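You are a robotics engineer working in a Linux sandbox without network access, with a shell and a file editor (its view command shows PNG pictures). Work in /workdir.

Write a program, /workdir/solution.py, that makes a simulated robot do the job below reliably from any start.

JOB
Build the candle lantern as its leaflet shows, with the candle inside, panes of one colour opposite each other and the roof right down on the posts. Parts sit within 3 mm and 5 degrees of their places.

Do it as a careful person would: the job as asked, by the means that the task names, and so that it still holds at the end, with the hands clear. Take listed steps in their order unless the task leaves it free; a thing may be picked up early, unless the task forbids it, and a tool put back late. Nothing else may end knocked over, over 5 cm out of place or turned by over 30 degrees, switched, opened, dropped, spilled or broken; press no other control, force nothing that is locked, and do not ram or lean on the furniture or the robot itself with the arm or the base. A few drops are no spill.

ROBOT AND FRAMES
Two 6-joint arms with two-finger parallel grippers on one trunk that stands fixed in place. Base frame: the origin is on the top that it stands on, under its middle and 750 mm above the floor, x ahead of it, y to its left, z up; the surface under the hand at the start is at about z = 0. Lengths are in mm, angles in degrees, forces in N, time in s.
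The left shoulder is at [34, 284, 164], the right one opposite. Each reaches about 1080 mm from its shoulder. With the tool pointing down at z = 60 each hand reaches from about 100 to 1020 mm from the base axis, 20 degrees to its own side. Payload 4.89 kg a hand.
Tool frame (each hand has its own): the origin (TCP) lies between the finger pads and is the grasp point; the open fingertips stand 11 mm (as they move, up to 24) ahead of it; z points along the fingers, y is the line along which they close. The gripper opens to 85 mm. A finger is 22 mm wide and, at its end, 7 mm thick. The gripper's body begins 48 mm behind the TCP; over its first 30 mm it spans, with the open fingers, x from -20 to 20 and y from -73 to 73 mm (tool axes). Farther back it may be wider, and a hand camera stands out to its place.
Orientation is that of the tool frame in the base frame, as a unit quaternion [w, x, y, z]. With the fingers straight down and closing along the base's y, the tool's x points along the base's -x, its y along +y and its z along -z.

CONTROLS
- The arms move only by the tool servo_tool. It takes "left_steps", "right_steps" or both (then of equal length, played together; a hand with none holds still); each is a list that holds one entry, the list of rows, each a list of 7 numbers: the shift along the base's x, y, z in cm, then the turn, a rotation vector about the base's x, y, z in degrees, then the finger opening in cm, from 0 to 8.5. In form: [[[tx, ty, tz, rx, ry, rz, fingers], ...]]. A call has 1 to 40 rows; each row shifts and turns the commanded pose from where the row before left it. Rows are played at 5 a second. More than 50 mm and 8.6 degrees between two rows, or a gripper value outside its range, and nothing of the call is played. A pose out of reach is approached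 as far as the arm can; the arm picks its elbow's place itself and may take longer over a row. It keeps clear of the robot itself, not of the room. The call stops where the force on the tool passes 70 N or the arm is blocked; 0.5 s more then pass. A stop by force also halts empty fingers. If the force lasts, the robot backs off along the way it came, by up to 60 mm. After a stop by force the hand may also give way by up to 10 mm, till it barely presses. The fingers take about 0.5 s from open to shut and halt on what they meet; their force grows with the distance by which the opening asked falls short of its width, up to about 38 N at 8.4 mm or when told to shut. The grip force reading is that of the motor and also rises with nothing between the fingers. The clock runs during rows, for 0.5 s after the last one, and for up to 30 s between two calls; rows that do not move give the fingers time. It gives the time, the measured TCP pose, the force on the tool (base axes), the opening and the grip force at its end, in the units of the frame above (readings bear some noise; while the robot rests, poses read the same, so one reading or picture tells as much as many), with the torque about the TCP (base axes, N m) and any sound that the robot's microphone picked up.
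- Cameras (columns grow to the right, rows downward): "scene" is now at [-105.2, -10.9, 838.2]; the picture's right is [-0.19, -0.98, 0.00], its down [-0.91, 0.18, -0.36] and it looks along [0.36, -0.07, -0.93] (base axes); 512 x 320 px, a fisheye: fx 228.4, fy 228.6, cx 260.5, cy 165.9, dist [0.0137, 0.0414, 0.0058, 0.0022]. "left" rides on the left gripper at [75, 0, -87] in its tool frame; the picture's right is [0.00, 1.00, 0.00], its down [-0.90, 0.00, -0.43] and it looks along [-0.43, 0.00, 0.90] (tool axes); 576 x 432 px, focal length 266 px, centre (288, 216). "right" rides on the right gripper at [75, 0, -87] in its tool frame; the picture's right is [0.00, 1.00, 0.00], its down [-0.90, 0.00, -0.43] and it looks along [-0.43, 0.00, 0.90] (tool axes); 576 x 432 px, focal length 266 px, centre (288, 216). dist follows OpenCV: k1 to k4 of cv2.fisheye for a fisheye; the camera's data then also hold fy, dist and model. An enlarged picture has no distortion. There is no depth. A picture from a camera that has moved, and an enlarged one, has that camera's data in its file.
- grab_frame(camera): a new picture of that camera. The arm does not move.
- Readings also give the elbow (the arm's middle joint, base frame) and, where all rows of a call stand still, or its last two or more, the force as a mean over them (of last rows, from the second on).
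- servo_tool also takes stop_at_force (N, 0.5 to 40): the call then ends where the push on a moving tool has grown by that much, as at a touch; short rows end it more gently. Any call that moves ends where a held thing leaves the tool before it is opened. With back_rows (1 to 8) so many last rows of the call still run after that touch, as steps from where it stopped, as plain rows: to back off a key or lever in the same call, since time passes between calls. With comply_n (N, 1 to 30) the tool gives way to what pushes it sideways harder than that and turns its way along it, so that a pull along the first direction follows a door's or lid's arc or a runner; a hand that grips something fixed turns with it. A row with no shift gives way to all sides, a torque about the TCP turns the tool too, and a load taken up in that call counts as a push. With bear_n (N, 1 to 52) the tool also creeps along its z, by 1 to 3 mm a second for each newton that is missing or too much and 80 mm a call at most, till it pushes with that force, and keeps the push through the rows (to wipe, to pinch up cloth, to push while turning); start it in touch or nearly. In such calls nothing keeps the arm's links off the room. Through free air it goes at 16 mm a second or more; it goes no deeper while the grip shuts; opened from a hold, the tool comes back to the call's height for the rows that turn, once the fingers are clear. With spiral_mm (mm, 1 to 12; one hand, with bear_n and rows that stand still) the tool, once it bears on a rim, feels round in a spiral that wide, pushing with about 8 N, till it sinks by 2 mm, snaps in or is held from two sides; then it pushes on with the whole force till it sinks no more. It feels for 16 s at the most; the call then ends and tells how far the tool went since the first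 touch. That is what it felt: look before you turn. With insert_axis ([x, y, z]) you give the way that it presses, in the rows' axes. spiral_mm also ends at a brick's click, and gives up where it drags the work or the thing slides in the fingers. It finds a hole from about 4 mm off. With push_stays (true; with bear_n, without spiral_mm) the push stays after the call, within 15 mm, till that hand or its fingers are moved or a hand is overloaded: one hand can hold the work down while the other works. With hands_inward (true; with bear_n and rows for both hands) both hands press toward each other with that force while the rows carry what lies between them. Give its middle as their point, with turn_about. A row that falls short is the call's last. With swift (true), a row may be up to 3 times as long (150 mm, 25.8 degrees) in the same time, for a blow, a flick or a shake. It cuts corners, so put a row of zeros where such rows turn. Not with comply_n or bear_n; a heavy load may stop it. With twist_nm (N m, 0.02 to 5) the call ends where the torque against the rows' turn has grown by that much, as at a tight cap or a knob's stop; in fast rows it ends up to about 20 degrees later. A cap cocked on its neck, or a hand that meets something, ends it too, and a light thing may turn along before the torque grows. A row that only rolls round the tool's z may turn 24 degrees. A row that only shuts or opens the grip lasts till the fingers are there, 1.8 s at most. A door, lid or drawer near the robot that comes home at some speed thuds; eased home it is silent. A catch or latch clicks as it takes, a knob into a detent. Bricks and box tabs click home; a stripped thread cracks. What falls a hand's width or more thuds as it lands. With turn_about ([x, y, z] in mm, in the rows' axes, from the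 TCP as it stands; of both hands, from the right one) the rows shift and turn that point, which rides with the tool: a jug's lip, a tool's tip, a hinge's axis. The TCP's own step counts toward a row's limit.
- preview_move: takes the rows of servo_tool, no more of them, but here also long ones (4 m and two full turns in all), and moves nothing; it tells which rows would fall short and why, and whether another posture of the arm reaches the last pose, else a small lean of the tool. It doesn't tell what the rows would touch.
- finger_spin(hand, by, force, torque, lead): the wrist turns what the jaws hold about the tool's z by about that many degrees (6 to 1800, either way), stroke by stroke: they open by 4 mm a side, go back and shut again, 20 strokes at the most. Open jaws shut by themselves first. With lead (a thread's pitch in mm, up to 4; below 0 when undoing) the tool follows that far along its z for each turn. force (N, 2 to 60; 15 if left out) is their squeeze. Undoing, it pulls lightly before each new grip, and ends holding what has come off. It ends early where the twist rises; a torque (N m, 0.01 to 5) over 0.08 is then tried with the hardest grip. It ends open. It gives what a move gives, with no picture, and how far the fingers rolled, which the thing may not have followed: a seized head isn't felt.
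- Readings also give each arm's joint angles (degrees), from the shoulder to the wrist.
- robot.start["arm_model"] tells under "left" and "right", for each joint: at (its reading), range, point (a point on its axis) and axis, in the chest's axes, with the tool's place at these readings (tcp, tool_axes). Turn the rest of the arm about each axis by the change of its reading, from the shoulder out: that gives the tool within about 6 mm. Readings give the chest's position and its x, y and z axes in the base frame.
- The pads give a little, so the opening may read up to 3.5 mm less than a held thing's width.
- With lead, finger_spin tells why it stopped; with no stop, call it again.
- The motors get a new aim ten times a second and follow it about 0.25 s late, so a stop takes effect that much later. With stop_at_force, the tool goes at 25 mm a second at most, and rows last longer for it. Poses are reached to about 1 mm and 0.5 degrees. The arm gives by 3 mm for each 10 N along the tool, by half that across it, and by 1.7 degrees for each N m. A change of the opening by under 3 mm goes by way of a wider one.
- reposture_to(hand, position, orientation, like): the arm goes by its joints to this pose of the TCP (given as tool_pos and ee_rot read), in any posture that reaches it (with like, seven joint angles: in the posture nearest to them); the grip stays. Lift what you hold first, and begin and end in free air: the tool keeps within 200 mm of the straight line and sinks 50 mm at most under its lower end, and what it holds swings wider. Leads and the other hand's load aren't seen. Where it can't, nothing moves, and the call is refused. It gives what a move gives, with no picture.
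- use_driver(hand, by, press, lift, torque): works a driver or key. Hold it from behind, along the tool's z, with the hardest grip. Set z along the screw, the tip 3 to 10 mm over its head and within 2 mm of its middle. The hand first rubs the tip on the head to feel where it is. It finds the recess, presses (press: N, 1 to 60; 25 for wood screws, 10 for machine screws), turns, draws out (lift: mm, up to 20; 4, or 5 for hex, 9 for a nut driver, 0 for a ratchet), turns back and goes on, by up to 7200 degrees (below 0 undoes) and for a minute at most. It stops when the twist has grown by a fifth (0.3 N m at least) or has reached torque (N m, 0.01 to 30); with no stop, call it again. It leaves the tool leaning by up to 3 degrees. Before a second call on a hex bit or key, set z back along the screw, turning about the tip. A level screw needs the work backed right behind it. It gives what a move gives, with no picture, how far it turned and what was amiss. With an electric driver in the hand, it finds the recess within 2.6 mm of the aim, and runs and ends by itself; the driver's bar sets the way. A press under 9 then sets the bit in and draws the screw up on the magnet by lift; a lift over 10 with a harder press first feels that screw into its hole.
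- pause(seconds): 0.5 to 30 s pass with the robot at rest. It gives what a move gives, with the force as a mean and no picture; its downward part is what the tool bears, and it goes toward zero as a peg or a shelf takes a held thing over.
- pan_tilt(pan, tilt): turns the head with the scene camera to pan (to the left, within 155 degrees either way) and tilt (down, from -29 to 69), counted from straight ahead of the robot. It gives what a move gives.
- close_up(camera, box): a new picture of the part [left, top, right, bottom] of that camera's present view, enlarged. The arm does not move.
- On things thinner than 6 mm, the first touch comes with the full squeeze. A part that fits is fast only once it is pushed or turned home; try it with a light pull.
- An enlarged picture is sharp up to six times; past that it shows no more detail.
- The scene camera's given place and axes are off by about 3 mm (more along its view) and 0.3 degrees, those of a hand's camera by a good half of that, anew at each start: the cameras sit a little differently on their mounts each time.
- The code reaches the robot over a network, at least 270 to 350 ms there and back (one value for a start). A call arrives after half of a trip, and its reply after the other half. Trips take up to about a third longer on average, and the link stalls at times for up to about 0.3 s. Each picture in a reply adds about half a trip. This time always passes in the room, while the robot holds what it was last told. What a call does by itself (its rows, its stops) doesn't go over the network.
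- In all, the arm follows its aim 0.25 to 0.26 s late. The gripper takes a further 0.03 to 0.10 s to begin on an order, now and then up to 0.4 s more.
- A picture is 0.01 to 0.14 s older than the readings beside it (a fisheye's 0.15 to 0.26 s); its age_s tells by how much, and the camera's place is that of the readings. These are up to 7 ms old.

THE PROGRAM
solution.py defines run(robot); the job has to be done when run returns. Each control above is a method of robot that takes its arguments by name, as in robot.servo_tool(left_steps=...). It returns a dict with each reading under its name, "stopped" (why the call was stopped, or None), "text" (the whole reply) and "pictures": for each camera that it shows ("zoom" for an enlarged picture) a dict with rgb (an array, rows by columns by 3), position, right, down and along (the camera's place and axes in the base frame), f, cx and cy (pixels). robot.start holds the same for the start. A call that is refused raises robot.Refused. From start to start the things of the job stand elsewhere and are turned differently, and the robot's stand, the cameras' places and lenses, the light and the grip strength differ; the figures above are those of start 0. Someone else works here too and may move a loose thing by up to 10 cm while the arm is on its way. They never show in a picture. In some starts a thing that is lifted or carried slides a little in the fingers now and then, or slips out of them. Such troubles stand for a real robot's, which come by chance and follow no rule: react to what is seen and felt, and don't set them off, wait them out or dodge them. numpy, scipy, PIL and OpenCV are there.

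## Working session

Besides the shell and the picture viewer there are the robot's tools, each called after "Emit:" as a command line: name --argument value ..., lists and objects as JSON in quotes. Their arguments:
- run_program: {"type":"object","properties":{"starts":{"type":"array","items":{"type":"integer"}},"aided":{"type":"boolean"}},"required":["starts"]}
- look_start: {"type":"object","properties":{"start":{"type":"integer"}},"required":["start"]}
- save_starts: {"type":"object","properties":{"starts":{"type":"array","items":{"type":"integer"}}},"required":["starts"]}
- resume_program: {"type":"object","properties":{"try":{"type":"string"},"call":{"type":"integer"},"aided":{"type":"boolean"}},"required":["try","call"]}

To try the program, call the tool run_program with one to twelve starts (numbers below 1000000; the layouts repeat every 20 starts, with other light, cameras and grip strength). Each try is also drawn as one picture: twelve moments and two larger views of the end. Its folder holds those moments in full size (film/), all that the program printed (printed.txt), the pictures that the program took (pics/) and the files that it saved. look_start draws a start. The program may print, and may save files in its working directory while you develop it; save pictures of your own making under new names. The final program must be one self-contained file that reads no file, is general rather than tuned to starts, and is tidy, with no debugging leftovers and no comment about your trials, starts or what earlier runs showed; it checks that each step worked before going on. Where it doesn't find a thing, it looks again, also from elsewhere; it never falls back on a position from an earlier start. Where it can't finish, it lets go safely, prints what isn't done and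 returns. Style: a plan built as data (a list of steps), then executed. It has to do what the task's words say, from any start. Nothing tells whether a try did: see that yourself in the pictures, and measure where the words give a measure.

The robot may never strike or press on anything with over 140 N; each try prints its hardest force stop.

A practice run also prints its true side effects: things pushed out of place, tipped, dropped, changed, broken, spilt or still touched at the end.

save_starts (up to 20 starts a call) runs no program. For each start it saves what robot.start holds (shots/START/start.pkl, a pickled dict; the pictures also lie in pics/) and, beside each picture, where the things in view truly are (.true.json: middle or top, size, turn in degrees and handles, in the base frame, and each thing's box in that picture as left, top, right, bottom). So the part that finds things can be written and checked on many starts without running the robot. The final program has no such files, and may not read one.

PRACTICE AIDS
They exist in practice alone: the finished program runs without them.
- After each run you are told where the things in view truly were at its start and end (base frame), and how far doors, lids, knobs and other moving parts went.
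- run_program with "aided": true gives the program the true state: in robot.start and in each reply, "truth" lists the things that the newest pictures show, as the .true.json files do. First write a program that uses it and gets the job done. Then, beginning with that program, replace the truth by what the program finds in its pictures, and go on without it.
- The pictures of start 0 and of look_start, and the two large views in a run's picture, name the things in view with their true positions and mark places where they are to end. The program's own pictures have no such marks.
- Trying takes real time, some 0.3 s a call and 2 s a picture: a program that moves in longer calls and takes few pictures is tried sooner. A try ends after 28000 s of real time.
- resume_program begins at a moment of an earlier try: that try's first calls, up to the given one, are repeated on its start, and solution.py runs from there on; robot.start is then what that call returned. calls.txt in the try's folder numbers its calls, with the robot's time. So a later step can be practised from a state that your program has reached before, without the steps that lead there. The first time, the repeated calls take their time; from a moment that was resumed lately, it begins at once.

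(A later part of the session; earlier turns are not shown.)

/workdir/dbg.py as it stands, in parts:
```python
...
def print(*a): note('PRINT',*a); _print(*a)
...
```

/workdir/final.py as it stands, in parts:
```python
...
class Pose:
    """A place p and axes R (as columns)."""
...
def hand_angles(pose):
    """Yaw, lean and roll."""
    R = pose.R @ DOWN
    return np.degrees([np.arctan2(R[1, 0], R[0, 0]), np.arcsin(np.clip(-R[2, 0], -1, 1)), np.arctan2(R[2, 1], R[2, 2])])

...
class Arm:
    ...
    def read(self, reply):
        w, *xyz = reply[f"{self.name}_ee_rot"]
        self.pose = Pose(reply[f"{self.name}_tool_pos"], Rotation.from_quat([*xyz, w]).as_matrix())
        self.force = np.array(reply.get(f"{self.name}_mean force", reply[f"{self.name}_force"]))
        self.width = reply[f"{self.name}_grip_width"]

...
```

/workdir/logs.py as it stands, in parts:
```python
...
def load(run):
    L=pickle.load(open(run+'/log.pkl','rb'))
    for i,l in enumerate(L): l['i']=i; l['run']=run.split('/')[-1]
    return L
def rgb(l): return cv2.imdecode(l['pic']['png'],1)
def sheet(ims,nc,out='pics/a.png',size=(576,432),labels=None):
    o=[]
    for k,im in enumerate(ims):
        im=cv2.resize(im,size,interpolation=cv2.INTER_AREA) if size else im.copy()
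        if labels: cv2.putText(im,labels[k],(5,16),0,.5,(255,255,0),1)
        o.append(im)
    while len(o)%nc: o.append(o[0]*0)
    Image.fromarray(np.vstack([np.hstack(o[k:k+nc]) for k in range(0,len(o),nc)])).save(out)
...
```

```bash
cd /workdir; python3 t28.py 024; echo; cut -c1-260 runs/024_start121/notes.txt | head -30; echo; tail -32 runs/024_start136/notes.txt | cut -c1-260; echo; tail -22 runs/024_start143/notes.txt | cut -c1-260
```

```text
start121 1 tr=1 te=0.2 
     [12 t=85] PRINT candle into the round recess: the candle has moved
     [15 t=97] PRINT candle into the round recess: no arm had room for it
     [18 t=123] PRINT candle into the round recess: no arm had room for it
     [21 t=149] PRINT candle into the round recess: no arm had room for it
     [24 t=177] PRINT candle into the round recess: no arm had room for it
     [27 t=204] PRINT candle into the round recess: no arm had room for it
     [27 t=204] PRINT Giving up, as it failed 6 times. Not done: candle into the round recess; post 1 into a corner socket; post 2 into a corner 
start124 10 tr=0.78 te=1.2 cf=0.7 cm=2.0 ck=0.8 cz=2.2 roof=0.3 
     #9.2 pane [-0.2  0.1  0.2] t0 fit[-0.  28.8] 1.0 used 28.8
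     #9.3 pane [ -0.5  -0.2 -29.2] t0 fit[  0.  -32.9] 1.0 used 28.8
start125 10 tr=0.76 te=0.9 cf=0.6 cm=0.7 ck=0.8 cz=4.2 roof=0.5 
start126 10 tr=0.78 te=0.8 cf=0.6 cm=0.6 ck=0.9 cz=1.8 roof=1.0 
     #3.2 post [-0.6  0.1  3.4] t1 fit[-0.  -1.2] 0.5 used 0.0
     #3.3 post [-1.4 -0.4  3.3] t0 fit[0.  2.6] 0.8 used 2.6
     #7.2 pane [-0.4 -0.1  2.3] t0 fit[-0.   2.9] 1.0 used 2.9
     #7.3 pane [-0.3  0.  -0.1] t0 fit[ 0.  -0.1] 1.0 used 0.1
start128 10 tr=0.72 te=0.9 cf=0.8 cm=0.8 ck=0.9 cz=2.1 roof=1.3 
start129 10 tr=0.78 te=1.1 cf=0.8 cm=0.5 ck=0.9 cz=2.2 roof=0.5 
start133 12 tr=0.78 te=1.2 cf=0.6 cm=0.9 ck=0.8 cz=2.6 roof=0.6 
     #2.2 post [1.3 0.2 2.2] t0 fit[-0.   1.9] 1.0 used 1.9
     #3.1L post [-0.6 -0.1  4.7] t0 fit[-0.   3.2] 1.0 used 3.2
     #3.3 post [-0.4 -0.4  1.3] t0 fit[-0.   0.1] 1.0 used 0.1
     #7.3 pane [-0.6 -0.4  5.5] t0 fit[-0.   5.6] 1.0 used 5.6
     #8.1L pane [-1.   0.4 24.5] t0 fit[ 0.  24.3] 1.0 used 24.3
     [63 t=524] PRINT blue pane 1 between the posts: the pane slid in the fingers
     #9.1L pane [-2.1 -0.2 18.8] t0 fit[ 0.  18.5] 1.0 used 18.5
     [70 t=574] PRINT blue pane 1 between the posts: the pane slid in the fingers
     #10.2 pane [-1.9 -0.4  4. ] t0 fit[0.  3.7] 0.5 used 3.7
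start136 11 tr=0.83 te=1.0 cf=0.8 cm=0.7 ck=0.9 cz=2.6 
     [10 t=90] PRINT candle into the round recess: no clear way for the right arm
     [82 t=754] PRINT roof down on the posts: the roof has moved
     #11.2 roof [-5.3 -1.  -7.4] t26 fit[ 0.  29.1] 0.4 used 0.0
     #11.3 roof [-6.   0.1 -7.3] t25 fit[ 0.  25.8] 0.3 used 0.0
     [91 t=816]  JAM roof [-0.6  0.4 21.4] [-0.6  1.  -0.8]
     #11.4 roof [-5.8 -0.8 -6.8] t26 fit[-0.2 -0.1] 0.2 used 0.0
     [92 t=826]  JAM roof [-1.2  0.1 20.8] [ 0.5 -0.2  0.6]
     #11.5 roof [-5.9 -0.  -6.8] t26 fit[-0.7 -0.4] 0.2 used 0.0
     [93 t=832]  JAM roof [ 1.2 -0.  21. ] [-0.1 -0.4 -0.5]
     #11.6 roof [-6.2 -0.1 -6.6] t25 fit[0.3 0.2] 0.2 used 0.0
     [94 t=842]  JAM roof [ 0.4 -0.8 20.7] [-1.  -0.2  1.2]
     #11.7 roof [-5.5 -0.5 -6.7] t25 fit[0.6 0.4] 0.2 used 0.0
     [95 t=852]  JAM roof [ 0.4  1.7 20.8] [0.5 0.3 0.5]
     #11.8 roof [-5.   0.1 -6.9] t25 fit[-0.3 -0.2] 0.2 used 0.0
     [96 t=860]  JAM roof [-2.   0.8 20.8] [ 0.1 -0.3  0.4]
     #11.9 roof [-5.4 -0.  -7.2] t25 fit[-0.2 -0.1] 0.2 used 0.0
     [97 t=866]  JAM roof [ 1.9 -0.  20.6] [ 0.5 -0.8  0.7]
     [97 t=868] PRINT roof down on the posts: no clear way for the right arm
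     #11.10 roof [-5.5 -0.8 -6.9] t25 fit[ 0.  29.4] 0.4 used 0.0
     #11.11 roof [-5.5  0.2 -6.5] t25 fit[-0.  25.9] 0.4 used 0.0
     [102 t=893]  JAM roof [ 0.   0.2 20.7] [-0.5  0.7 -0.5]
     #11.12 roof [-6.3 -0.  -6.8] t25 fit[-0.8 -0.5] 0.2 used 0.0
     [103 t=900]  JAM roof [-0.6  0.7 20.7] [ 0.3  1.  -0.1]
     #11.13 roof [-5.2 -0.1 -6.7] t25 fit[0.3 0.2] 0.2 used 0.0
     [104 t=908]  JAM roof [ 0.9 -0.  20.7] [-0.7  0.3 -0.8]
     #11.14 roof [-5.9  0.8 -6.8] t25 fit[0.3 0.2] 0.2 used 0.0
     [105 t=918]  JAM roof [ 0.6 -1.  20.6] [-0.1 -0.2  0.3]
     #11.15 roof [-5.1  0.1 -7.1] t25 fit[0.1 0.1] 0.2 used 0.0
     [106 t=925]  JAM roof [ 0.3  1.3 21. ] [ 0.7 -0.4  1.6]
     #11.16 roof [-6.2 -0.1 -7.1] t25 fit[0.1 0. ] 0.2 used 0.0
     [107 t=934]  JAM roof [-1.5  0.1 21. ] [-0.8  0.7  0.9]
     #11.17 roof [-6.2 -0.4 -6.7] t25 fit[0.5 0.3] 0.2 used 0.0
     [108 t=943]  JAM roof [ 1.9 -0.5 20.4] [-0.4 -1.  -0.2]
     [108 t=945] PRINT roof down on the posts: no clear way for the right arm
     #11.18 roof [-5.5 -0.3 -6.5] t25 fit[ 0.  29.4] 0.4 used 0.0
     #11.19 roof [-5.9  0.3 -6.7] t25 fit[-0.  25.9] 0.3 used 0.0
     [113 t=970]  JAM roof [ 0.  -0.9 20.7] [ 0.1 -0.2  1. ]
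     #11.20 roof [-5.7 -0.1 -7. ] t25 fit[-0.1 -0. ] 0.2 used 0.0
     [114 t=977]  JAM roof [-1.  -0.2 20.6] [-0.5 -0.6  0.8]
     #11.21 roof [-5.7 -0.3 -6.4] t25 fit[-0.2 -0.1] 0.2 used 0.0
     [115 t=986]  JAM roof [ 2.4 -0.1 20.7] [-0.6 -0.5  0.1]
     #11.22 roof [-6.1 -0.4 -7.1] t25 fit[0.1 0. ] 0.2 used 0.0
     [116 t=996]  JAM roof [ 0.9 -0.5 20.7] [-0.2 -0.1  0.3]
     #11.23 roof [-5.2  0.1 -7. ] t25 fit[0.4 0.2] 0.2 used 0.0
     [117 t=1005]  JAM roof [-0.   1.9 20.9] [1.2 0.5 0.3]
     #11.24 roof [-6.2 -0.2 -7. ] t25 fit[-0.2 -0.1] 0.2 used 0.0
     [118 t=1015]  JAM roof [-2.  -0.9 20.8] [-0.5  0.2  0.3]
     #11.25 roof [-5.8 -0.2 -6.9] t25 fit[0.2 0.1] 0.2 used 0.0
     [119 t=1023]  JAM roof [ 1.6  0.1 20.8] [ 1.  -1.1  0.8]
     [119 t=1025] PRINT roof down on the posts: no clear way for the right arm
     #11.26 roof [-6.1  0.7 -6.9] t25 fit[-0.  29.4] 0.4 used 0.0
     #11.27 roof [-5.2  0.1 -7. ] t25 fit[ 0.  29.4] 0.4 used 0.0
     [124 t=1052]  JAM roof [ 0.6 -0.3 21. ] [1.1 0.7 1.1]
     #11.28 roof [-5.9 -0.5 -7.1] t25 fit[-0.2 -0.1] 0.2 used 0.0
     [125 t=1060]  JAM roof [-0.4  0.6 20.7] [ 0.2 -0.2  1. ]
     #11.29 roof [-5.9  0.1 -6.5] t25 fit[-0.6 -0.3] 0.2 used 0.0
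     [126 t=1066]  JAM roof [ 1.9 -0.1 20.4] [0.9 0.2 0.8]
     #11.30 roof [-5.5 -0.1 -6.8] t25 fit[0.3 0.2] 0.2 used 0.0
     [127 t=1076]  JAM roof [-0.4 -1.7 20.7] [ 0.3 -0.1  0.4]
     #11.31 roof [-5.8  0.2 -7.1] t25 fit[-0.6 -0.4] 0.2 used 0.0
     [128 t=1082]  JAM roof [-0.3  0.7 20.8] [ 0.  -1.  -0.2]
     #11.32 roof [-6.1 -0.1 -7.7] t25 fit[-0.4 -0.2] 0.2 used 0.0
     [129 t=1092]  JAM roof [-2.3  0.  20.7] [ 0.3 -0.2 -0.2]
     #11.33 roof [-6.3 -0.6 -6.6] t25 fit[-0.6 -0.4] 0.2 used 0.0
     [130 t=1098]  JAM roof [ 2.1  0.6 20.6] [0.1 0.3 0.4]
     [130 t=1101] PRINT roof down on the posts: no clear way for the right arm
     #11.34 roof [-6.   0.2 -6.8] t25 fit[-0.  29.4] 0.4 used 0.0
     #11.35 roof [-5.3 -0.3 -7. ] t25 fit[ 0.  25.9] 0.3 used 0.0
     [135 t=1124]  JAM roof [ 0.5 -0.4 20.6] [0.9 0.1 1.2]
     #11.36 roof [-6.1 -0.4 -6.5] t25 fit[-0.6 -0.4] 0.2 used 0.0
     [136 t=1133]  JAM roof [-0.4  0.3 20.7] [ 0.  -0.2  0.9]
     #11.37 roof [-5.9  0.4 -6.9] t25 fit[-0.6 -0.4] 0.2 used 0.0
     [137 t=1141]  JAM roof [ 1.5  0.1 20.6] [0.5 0.2 0.5]
     #11.38 roof [-5.3 -0.  -7.2] t25 fit[-1.8 -1.1] 0.2 used 0.0
     [138 t=1151]  JAM roof [ 0.  -0.8 20.8] [0.5 0.4 0.4]
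     #11.39 roof [-5.5  0.4 -7.3] t25 fit[-0.1 -0.1] 0.2 used 0.0
     [139 t=1159]  JAM roof [ 0.2  1.  20.5] [-0.3  0.   0.3]
     #11.40 roof [-5.5 -0.  -6.7] t25 fit[0.2 0.1] 0.2 used 0.0
     [140 t=1168]  JAM roof [-2.7  0.5 20.7] [-0.2 -0.5 -0.5]
     #11.41 roof [-5.2  0.3 -6.8] t25 fit[-0.3 -0.2] 0.2 used 0.0
     [141 t=1178]  JAM roof [ 2.4  0.2 20.8] [0.4 0.4 0.4]
     [141 t=1180] PRINT roof down on the posts: no clear way for the right arm
     [141 t=1180] PRINT Giving up, as it failed 6 times. Not done: roof down on the posts
     [141 t=1185] PRINT Clearing the right hand: no clear way for the right arm
start137 10 tr=0.74 te=1.3 cf=0.7 cm=1.5 ck=0.8 cz=4.1 roof=1.1 
start140 10 tr=0.75 te=1.2 cf=0.6 cm=2.1 ck=0.9 cz=3.8 roof=0.5 
     [51 t=436]  JAM pane [-1.5 -0.  99.2] [0.  0.1 0.9]
start142 10 tr=0.82 te=0.9 cf=0.7 cm=0.8 ck=0.8 cz=2.6 roof=1.3 
     #6.2 pane [-0.1  0.   5.8] t0 fit[0. 2.] 0.5 used 2.0
     #6.3 pane [-0.4 -0.1  4.2] t0 fit[0.  0.7] 0.5 used 0.7
start143 9 tr=0.82 te=1.3 cf=0.6 cm=0.4 ck=0.9 cz=2.6 
     #8.2 pane [0.  0.2 2.5] t0 fit[-0.   3.2] 1.0 used 3.2
     #9.1L pane [-0.3  0.1 23.7] t0 fit[-0.  24.6] 1.0 used 24.6
     [70 t=601] PRINT blue pane 2 between the posts: the pane slid in the fingers
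     [70 t=603] PRINT blue pane 2 between the posts: the left arm stopped short: out of reach
     [70 t=604] PRINT blue pane 2 between the posts: the left arm stopped short: out of reach
     [70 t=605] PRINT blue pane 2 between the posts: the left arm stopped short: out of reach
     [70 t=606] PRINT blue pane 2 between the posts: the left arm stopped short: out of reach
     [70 t=608] PRINT blue pane 2 between the posts: the left arm stopped short: out of reach
     [70 t=608] PRINT Giving up, as it failed 6 times. Not done: blue pane 2 between the posts; roof down on the posts
     [70 t=608] PRINT Clearing the left hand: the left arm stopped short: out of reach
     [70 t=610] PRINT Clearing the left hand: the left arm stopped short: out of reach

[2 t=10] survey [-640.  736.] [('base', [225.0, -160.0], 69), ('lock', [385.0, 121.0], 81), ('rack', [260.0, -354.0], 113), ('ndle', [21.0, -211.0], 24), ('roof', [244.0, 41.0], 6)] ['a', 'b', 'b', 'a']
[6 t=39] cal left [ 0.7 -0.7  2.8] [1.0, 0.9, 1.0, 0.97] [-0.1  0.3  0. ] yaw -0.2 tilt 0
[10 t=66] cal right [-0.4  0.7  0. ] [1.0, 1.0, 1.0, 1.0] [-0.2  0.1  0. ] yaw -0.1 tilt 0
[10 t=66] TAKE candle right [  20.6 -210.7] [54. 32.  0.] h 38.0
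[11 t=74]  track take andle [0.1, 1.0] 74 moved 6.1 err [ 0.2 -0.  -0.5] yaw -0.0 tilt 0
[12 t=85]  confirm andle 0.0 0.5
[12 t=85] PRINT candle into the round recess: the candle has moved
[15 t=97] survey [-640.  736.] [('base', [223.0, -155.0], 69), ('lock', [384.0, 123.0], 81), ('rack', [260.0, -355.0], 113), ('ndle', [26.0, -280.0], 72), ('roof', [244.0, 41.0], 6)] ['a', 'b', 'b', 'a']
[15 t=97] PRINT candle into the round recess: no arm had room for it
[18 t=123] survey [-640.  736.] [('base', [223.0, -155.0], 69), ('lock', [384.0, 123.0], 81), ('rack', [260.0, -354.0], 113), ('ndle', [26.0, -280.0], 96), ('roof', [244.0, 41.0], 6)] ['a', 'b', 'b', 'a']
[18 t=123] PRINT candle into the round recess: no arm had room for it
[21 t=149] survey [-640.  736.] [('base', [223.0, -155.0], 69), ('lock', [383.0, 123.0], 81), ('rack', [260.0, -355.0], 113), ('ndle', [26.0, -281.0], 96), ('roof', [244.0, 41.0], 6)] ['a', 'b', 'b', 'a']
[21 t=149] PRINT candle into the round recess: no arm had room for it
[24 t=177] survey [-640.  736.] [('base', [223.0, -155.0], 69), ('lock', [384.0, 123.0], 81), ('rack', [260.0, -355.0], 113), ('ndle', [26.0, -281.0], 96), ('roof', [244.0, 41.0], 6)] ['a', 'b', 'b', 'a']
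[24 t=177] PRINT candle into the round recess: no arm had room for it
[27 t=204] survey [-640.  736.] [('base', [223.0, -155.0], 69), ('lock', [383.0, 123.0], 81), ('rack', [259.0, -355.0], 113), ('ndle', [26.0, -280.0], 96), ('roof', [244.0, 41.0], 6)] ['a', 'b', 'b', 'a']
[27 t=204] PRINT candle into the round recess: no arm had room for it
[27 t=204] PRINT Giving up, as it failed 6 times. Not done: candle into the round recess; post 1 into a corner socket; post 2 into a corner socket; post 3 into a corner socket; post 4 into a corner socket; amber pane 1 between the posts; amber pane 2 between t
[27 t=229] cpu 87.7

[125 t=1060]  JAM roof [-0.4  0.6 20.7] [ 0.2 -0.2  1. ]
[126 t=1064]  slide roof lean 32 true [-5.9  0.1 -6.5] tilt 25 fit [-0.6 -0.3] 0.2 used 0.0 w 25.9
[126 t=1066]  JAM roof [ 1.9 -0.1 20.4] [0.9 0.2 0.8]
[127 t=1074]  slide roof lean 31 true [-5.5 -0.1 -6.8] tilt 25 fit [0.3 0.2] 0.2 used 0.0 w 25.9
[127 t=1076]  JAM roof [-0.4 -1.7 20.7] [ 0.3 -0.1  0.4]
[128 t=1080]  slide roof lean 32 true [-5.8  0.2 -7.1] tilt 25 fit [-0.6 -0.4] 0.2 used 0.0 w 25.9
[128 t=1082]  JAM roof [-0.3  0.7 20.8] [ 0.  -1.  -0.2]
[129 t=1089]  slide roof lean 32 true [-6.1 -0.1 -7.7] tilt 25 fit [-0.4 -0.2] 0.2 used 0.0 w 25.9
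[129 t=1092]  JAM roof [-2.3  0.  20.7] [ 0.3 -0.2 -0.2]
[130 t=1096]  slide roof lean 32 true [-6.3 -0.6 -6.6] tilt 25 fit [-0.6 -0.4] 0.2 used 0.0 w 25.9
[130 t=1098]  JAM roof [ 2.1  0.6 20.6] [0.1 0.3 0.4]
[130 t=1101] PRINT roof down on the posts: no clear way for the right arm
[133 t=1109] survey [-844.  736.] [('base', [397.0, -285.0], -126), ('lock', [422.0, -83.0], -3), ('rack', [335.0, -526.0], 114)] ['a', 'b', 'b', 'a']
[134 t=1117]  slide roof lean 32 true [-6.   0.2 -6.8] tilt 25 fit [-0.  29.4] 0.4 used 0.0 w 25.9
[135 t=1121]  slide roof lean 32 true [-5.3 -0.3 -7. ] tilt 25 fit [ 0.  25.9] 0.3 used 0.0 w 25.9
[135 t=1124]  JAM roof [ 0.5 -0.4 20.6] [0.9 0.1 1.2]
[136 t=1131]  slide roof lean 32 true [-6.1 -0.4 -6.5] tilt 25 fit [-0.6 -0.4] 0.2 used 0.0 w 25.9
[136 t=1133]  JAM roof [-0.4  0.3 20.7] [ 0.  -0.2  0.9]
[137 t=1139]  slide roof lean 32 true [-5.9  0.4 -6.9] tilt 25 fit [-0.6 -0.4] 0.2 used 0.0 w 25.9
[137 t=1141]  JAM roof [ 1.5  0.1 20.6] [0.5 0.2 0.5]
[138 t=1148]  slide roof lean 32 true [-5.3 -0.  -7.2] tilt 25 fit [-1.8 -1.1] 0.2 used 0.0 w 25.9
[138 t=1151]  JAM roof [ 0.  -0.8 20.8] [0.5 0.4 0.4]
[139 t=1157]  slide roof lean 32 true [-5.5  0.4 -7.3] tilt 25 fit [-0.1 -0.1] 0.2 used 0.0 w 25.9
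[139 t=1159]  JAM roof [ 0.2  1.  20.5] [-0.3  0.   0.3]
[140 t=1166]  slide roof lean 31 true [-5.5 -0.  -6.7] tilt 25 fit [0.2 0.1] 0.2 used 0.0 w 25.9
[140 t=1168]  JAM roof [-2.7  0.5 20.7] [-0.2 -0.5 -0.5]
[141 t=1175]  slide roof lean 32 true [-5.2  0.3 -6.8] tilt 25 fit [-0.3 -0.2] 0.2 used 0.0 w 25.9
[141 t=1178]  JAM roof [ 2.4  0.2 20.8] [0.4 0.4 0.4]
[141 t=1180] PRINT roof down on the posts: no clear way for the right arm
[141 t=1180] PRINT Giving up, as it failed 6 times. Not done: roof down on the posts
[141 t=1185] PRINT Clearing the right hand: no clear way for the right arm
[141 t=1207] cpu 111.5

[64 t=543]  slide pane lean 0 true [0.  0.2 2.5] tilt 0 fit [-0.   3.2] 1.0 used 3.2 w 2.7
[64 t=543]  track put base [0.89, 0.89] 204 moved 0.1 err [-0.4  0.   0. ] yaw -0.6 tilt 0
[65 t=550]  slide pane lean 0 true [-0.  -0.2 -1.1] tilt 0 fit [-0. -0.] 1.0 used 0.0 w 2.7
[65 t=550]  track put base [0.89, 0.89] 206 moved 0.3 err [-0.6  0.3  0. ] yaw -0.4 tilt 0
[65 t=566]  insert pane [-0.3 -0.  -0.7] [0.1 0.4 0.3]
[66 t=573]  track check base [0.84, 0.84] 338 moved 0.2 err [-0.7  0.1  0. ] yaw -0.4 tilt 0
[66 t=573]  check pane 1.0 [-2.5  1.2  2. ] err [ 1.  -0.6  0. ] yaw -0.4 tilt 0
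[66 t=573] TAKE pane left [ 260.6 -219.5] [-69.  -0.   0.] h 84.0
[67 t=578]  track take  rack [0.92, 0.92] 500 moved 0.0 err [ 0.2  0.2 -0. ] yaw 0.0 tilt 0
[68 t=585]  confirm  rack 0.7 0.3
[69 t=590]  confirm  rack 0.7 0.2
[70 t=594]  slideL pane lean 0 true [-0.3  0.1 23.7] tilt 0 fit [-0.  24.6] 1.0 used 24.6 w 2.7
[70 t=601] PRINT blue pane 2 between the posts: the pane slid in the fingers
[70 t=603] PRINT blue pane 2 between the posts: the left arm stopped short: out of reach
[70 t=604] PRINT blue pane 2 between the posts: the left arm stopped short: out of reach
[70 t=605] PRINT blue pane 2 between the posts: the left arm stopped short: out of reach
[70 t=606] PRINT blue pane 2 between the posts: the left arm stopped short: out of reach
[70 t=608] PRINT blue pane 2 between the posts: the left arm stopped short: out of reach
[70 t=608] PRINT Giving up, as it failed 6 times. Not done: blue pane 2 between the posts; roof down on the posts
[70 t=608] PRINT Clearing the left hand: the left arm stopped short: out of reach
[70 t=610] PRINT Clearing the left hand: the left arm stopped short: out of reach
[70 t=612] cpu 53.9
```

View /workdir/runs/024_start121/film.png

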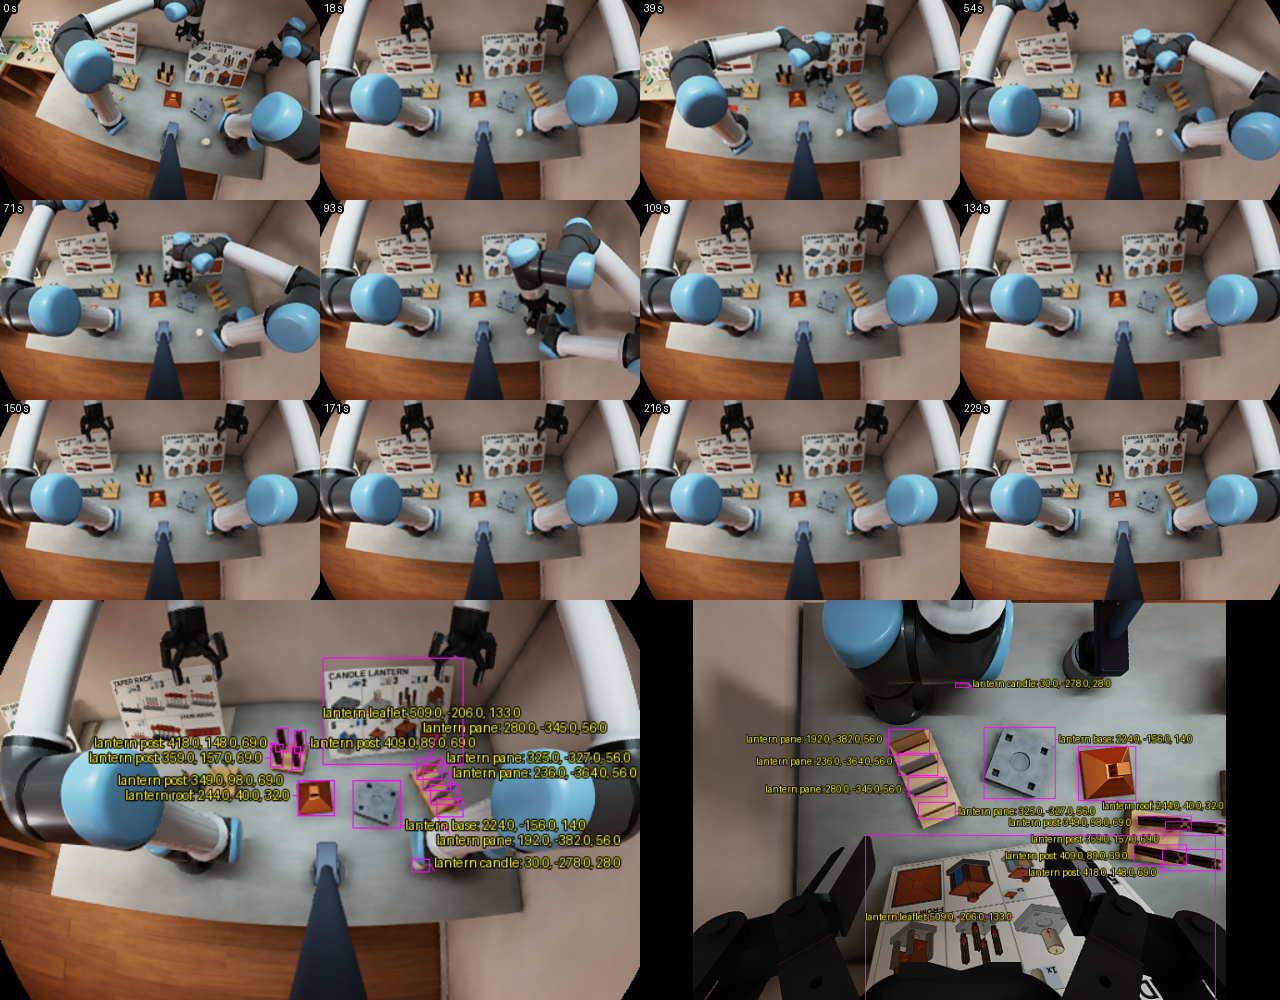

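```bash
cd /workdir; grep -n "" runs/024_start136/notes.txt | sed -n '/TAKE roof/,$p' | head -24 | cut -c1-230; sed -n 1,8p runs/024_start136/notes.txt | cut -c1-230; cat mont.py; cat logs.py; cat t4.py
```

```text
114:[80 t=738] TAKE roof right [  90.9 -237.2] [100.  24.   0.] h 69.8
115:[81 t=746]  track take roof [0.99, 1.0] 201 moved 3.2 err [ 0.2 -0.7  0. ] yaw -0.4 tilt 0
116:[82 t=754]  confirm roof 0.0 0.2
117:[82 t=754] PRINT roof down on the posts: the roof has moved
118:[85 t=766] survey [-844.  736.] [('base', [397.0, -286.0], 54), ('lock', [422.0, -83.0], -3), ('rack', [335.0, -526.0], 113), ('roof', [6.0, -283.0], 101)] ['a', 'b', 'b', 'a']
119:[85 t=766] TAKE roof right [   6.1 -283.3] [101.  32.   0.] h 71.4
120:[86 t=780]  track take roof [0.86, 0.87] 203 moved 2.7 err [0.2 0.5 0. ] yaw -0.4 tilt 0
121:[87 t=789]  confirm roof 0.8 0.6
122:[88 t=794]  confirm roof 0.8 0.7
123:[89 t=798]  slideL roof lean 31 true [-0.2 -0.2 -0.3] tilt 3 fit [ 0.  -3.1] 0.9 used 0.0 w 26.2
124:[90 t=806]  slide roof lean 32 true [-5.3 -1.  -7.4] tilt 26 fit [ 0.  29.1] 0.4 used 0.0 w 26.2
125:[91 t=814]  slide roof lean 32 true [-6.   0.1 -7.3] tilt 25 fit [ 0.  25.8] 0.3 used 0.0 w 26.2
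126:[91 t=816]  JAM roof [-0.6  0.4 21.4] [-0.6  1.  -0.8]
127:[92 t=824]  slide roof lean 31 true [-5.8 -0.8 -6.8] tilt 26 fit [-0.2 -0.1] 0.2 used 0.0 w 25.9
128:[92 t=826]  JAM roof [-1.2  0.1 20.8] [ 0.5 -0.2  0.6]
129:[93 t=830]  slide roof lean 31 true [-5.9 -0.  -6.8] tilt 26 fit [-0.7 -0.4] 0.2 used 0.0 w 25.9
130:[93 t=832]  JAM roof [ 1.2 -0.  21. ] [-0.1 -0.4 -0.5]
131:[94 t=840]  slide roof lean 32 true [-6.2 -0.1 -6.6] tilt 25 fit [0.3 0.2] 0.2 used 0.0 w 25.9
132:[94 t=842]  JAM roof [ 0.4 -0.8 20.7] [-1.  -0.2  1.2]
133:[95 t=849]  slide roof lean 32 true [-5.5 -0.5 -6.7] tilt 25 fit [0.6 0.4] 0.2 used 0.0 w 25.9
134:[95 t=852]  JAM roof [ 0.4  1.7 20.8] [0.5 0.3 0.5]
135:[96 t=857]  slide roof lean 32 true [-5.   0.1 -6.9] tilt 25 fit [-0.3 -0.2] 0.2 used 0.0 w 25.9
136:[96 t=860]  JAM roof [-2.   0.8 20.8] [ 0.1 -0.3  0.4]
137:[97 t=864]  slide roof lean 32 true [-5.4 -0.  -7.2] tilt 25 fit [-0.2 -0.1] 0.2 used 0.0 w 25.9
[5 t=23] survey [-844.  736.] [('base', [401.0, -282.0], 54), ('lock', [420.0, -77.0], -3), ('rack', [334.0, -525.0], 114), ('ndle', [221.0, -273.0], 12), ('roof', [95.0, -238.0], 10)] ['a', 'b', 'b', 'a']
[9 t=61] cal left [ 0.4 -1.9 -0.5] [1.0, 0.97, 1.0, 1.0] [ 0.  -0.2 -0. ] yaw 0.1 tilt 0
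[10 t=90] PRINT candle into the round recess: no clear way for the right arm
[13 t=147] survey [-844.  736.] [('base', [401.0, -282.0], 54), ('lock', [422.0, -78.0], -3), ('rack', [334.0, -527.0], 114), ('ndle', [220.0, -273.0], 12), ('roof', [91.0, -237.0], 10)] ['a', 'b', 'b', 'a']
[17 t=174] cal right [-0.4  0.6  3.2] [1.0, 1.0, 1.0, 1.0] [ 0.2 -0.4 -0. ] yaw 0.3 tilt 0
[17 t=174] TAKE candle right [ 220.  -272.6] [42. 16.  0.] h 38.0
[18 t=181]  track take andle [1.0, 1.0] 82 moved 2.8 err [-0.   0.2 -0.5] yaw 0.0 tilt 0
[19 t=192]  confirm andle 1.0 0.1
import sys
from PIL import Image
out=sys.argv[1]; nc=int(sys.argv[2]); fs=sys.argv[3:]
ims=[Image.open(f).convert('RGB') for f in fs]
w=max(i.width for i in ims); h=max(i.height for i in ims)
nr=(len(ims)+nc-1)//nc
M=Image.new('RGB',(w*nc,h*nr))
for k,i in enumerate(ims): M.paste(i,((k%nc)*w,(k//nc)*h))
M.save(out)
import pickle,cv2,numpy as np,glob,re
from PIL import Image
def load(run):
    L=pickle.load(open(run+'/log.pkl','rb'))
    for i,l in enumerate(L): l['i']=i; l['run']=run.split('/')[-1]
    return L
def rgb(l): return cv2.imdecode(l['pic']['png'],1)
def sheet(ims,nc,out='pics/a.png',size=(576,432),labels=None):
    o=[]
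    for k,im in enumerate(ims):
        im=cv2.resize(im,size,interpolation=cv2.INTER_AREA) if size else im.copy()
        if labels: cv2.putText(im,labels[k],(5,16),0,.5,(255,255,0),1)
        o.append(im)
    while len(o)%nc: o.append(o[0]*0)
    Image.fromarray(np.vstack([np.hstack(o[k:k+nc]) for k in range(0,len(o),nc)])).save(out)
RUNS=sorted(glob.glob('runs/011_*')+glob.glob('runs/014_*'))
SURVEYS=sorted(r for r in glob.glob('runs/015_*')+glob.glob('runs/016_*') if '36' not in r)
exec(open('dev.py').read())
import json,sys
class Fake:
    class Refused(Exception): pass
    def __init__(s,i): s.start=pickle.load(open(f'shots/{i}/start.pkl','rb'))
    def preview_move(s,**k): return {'text':'every row is in reach'}
def truth(i):
    d={}
    for f in glob.glob(f'shots/{i}/pics/*.true.json'):
        for t in json.load(open(f))['things']: d.setdefault(t['name'],{})[tuple(t['centre'])]=t
    return {k:list(v.values()) for k,v in d.items()}
WALL={0:-592,4:-640,8:-592,1:-640,2:-640,11:-588,17:-740,16:-840}
def setup(i):
    b=Builder(Fake(i)); room=b.room; T=truth(i); tp=lambda t: upright(*t['centre'][:2],0,t['yaw'])
    base,block,rack,candle,roof=room.kit[:5]
    base.place=tp(T['lantern base'][0])
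    P=np.array([t['centre'] for t in T['lantern post']]).mean(0); block.place=upright(P[0],P[1],0,T['lantern post'][0]['yaw'])
    if 'pane block' in T: rack.place=tp(T['pane block'][0])
    elif i==0: rack.place=upright(248.5,-295,0,-82)
    else:
        P=np.array([t['centre'] for t in T['lantern pane']]).mean(0); rack.place=upright(P[0],P[1],0,T['lantern pane'][0]['yaw'])
    candle.place=tp(T['lantern candle'][0]); roof.place=tp(T['lantern roof'][0])
    for t,c in zip(room.kit[-4:],('amber','blue','blue','amber')): t.colour=c
    room.sides=[min(room.sides[0],WALL.get(i,-540)),736]
    for arm in room.arms: arm.aim=arm.pose=room.rests(arm)[1]
    return b
def plan(b):
    room=b.room; out=[]
    for step in PLAN:
        seats=[s for s in step.seats if all(length(s.p-p.place.p)>1 for p in b.built)]
        parts=[t for t in room.kit if (t.kind,t.colour)==(step.kind,step.colour) and t not in b.built]
        for part in parts:
            r=room.choose(b.options(part,seats))
            if r: break
        b.built.append(part)
        if r is None: out.append(f'{step.kind.name}:NONE{np.round(part.pose.p[:2])}'); part.on=b.base; part.place=seats[0]; continue
        (a,c),rest=r; arm=a.arm; o=room.other(arm); o.aim=o.pose=rest; hold=a.note[1]
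        out.append(f'{step.kind.name[:2]}:{arm.name[0]}{hand_angles(hold)[1]:.0f}{"^" if hold.p[2]>step.kind.grip_height+10 else ""}/{-o.side*o.stance(rest)[0]:.0f}')
        part.on=b.base; part.place=c.note[0]; arm.aim=arm.pose=room.rests(arm)[1]
    return out
if __name__=='__main__':
  for i in map(int,sys.argv[1:]):
    b=setup(i); t0=time.time(); print(i,' '.join(plan(b)),f'front {b.room.front:.0f} {time.time()-t0:.1f}s',flush=True)
```

View /workdir/runs/024_start136/film.png

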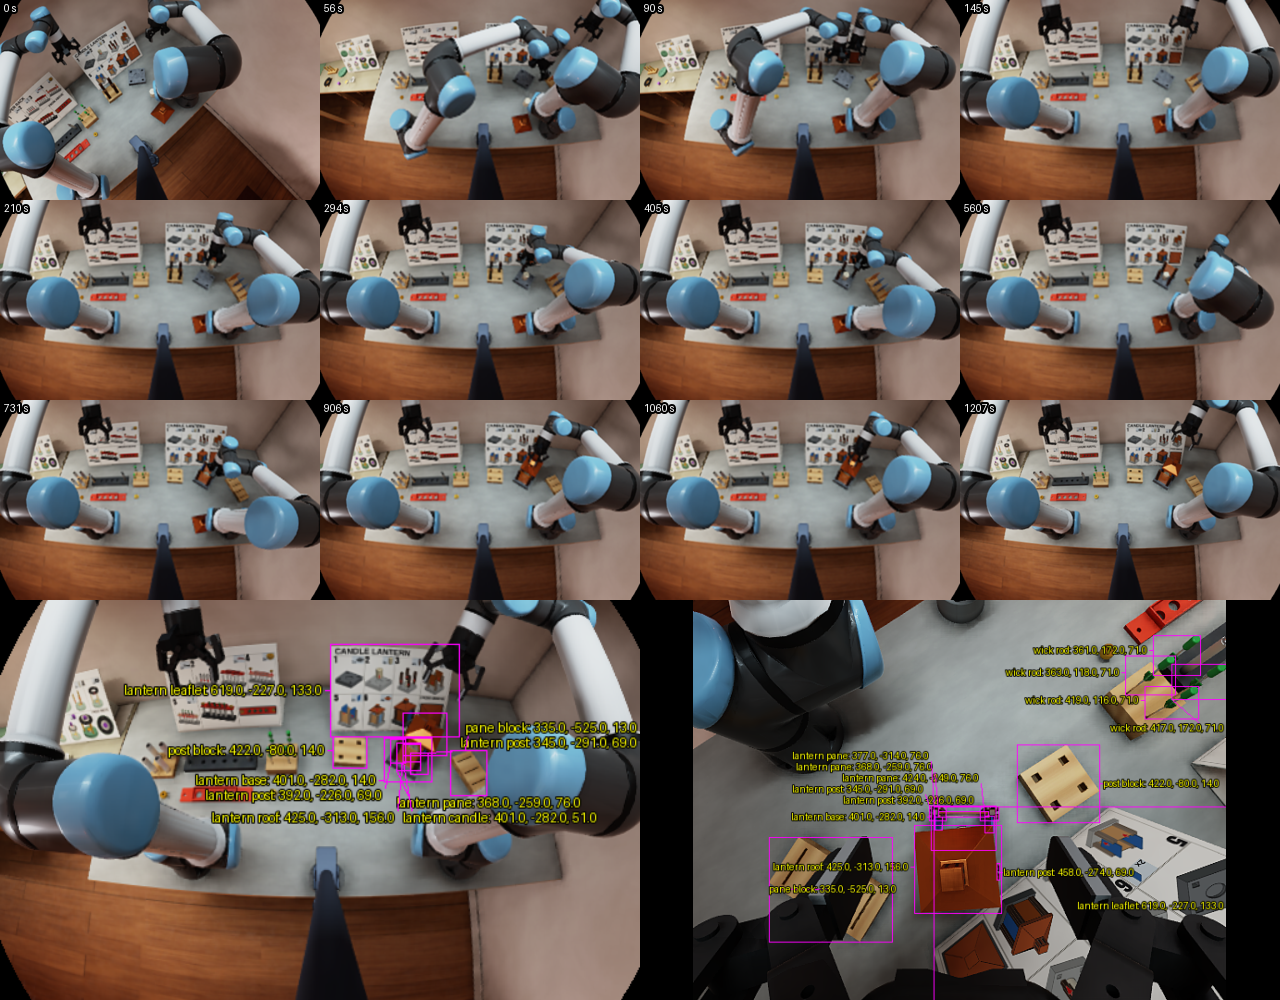

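```bash
cd /workdir; cat > /tmp/v.py <<'EOF'
exec(open('dev.py').read())
L=load('runs/024_start136')
sheet([rgb(L[i]) for i in (86,88,89,90)],2,labels=['86','88','89','90'])
for i in (86,88,89,90): print(i,np.round(L[i]['tool'][0]),np.round(hand_angles(Pose(*L[i]['tool']))),[ (t['centre'],t['yaw'],t['tilt']) for t in L[i]['truth'] if 'roof' in t['name']])
EOF
python3 /tmp/v.py; awk '$0 ~ /t ?=? ?(79[0-9]|80[0-7])/' runs/024_start136/calls.txt | cut -c1-330 | head -20; sed -n 1,3p runs/024_start136/calls.txt | cut -c1-200
```

```text
86 [   6. -283.  184.] [101.  32.  -0.] [([9.0, -282.0, 32.0], 102.0, 0)]
88 [   8. -282.   72.] [102.  32.   0.] [([9.0, -282.0, 32.0], 102.0, 0)]
89 [   8. -283.   94.] [102.  31.   0.] [([8.0, -282.0, 54.0], 102.0, 3)]
90 [ 397. -286.  228.] [-36.  32.   0.] [([404.0, -292.0, 192.0], -35.0, 26)]
1 1.0 s servo_tool
2 2.9 s servo_tool
3 4.7 s pan_tilt
```

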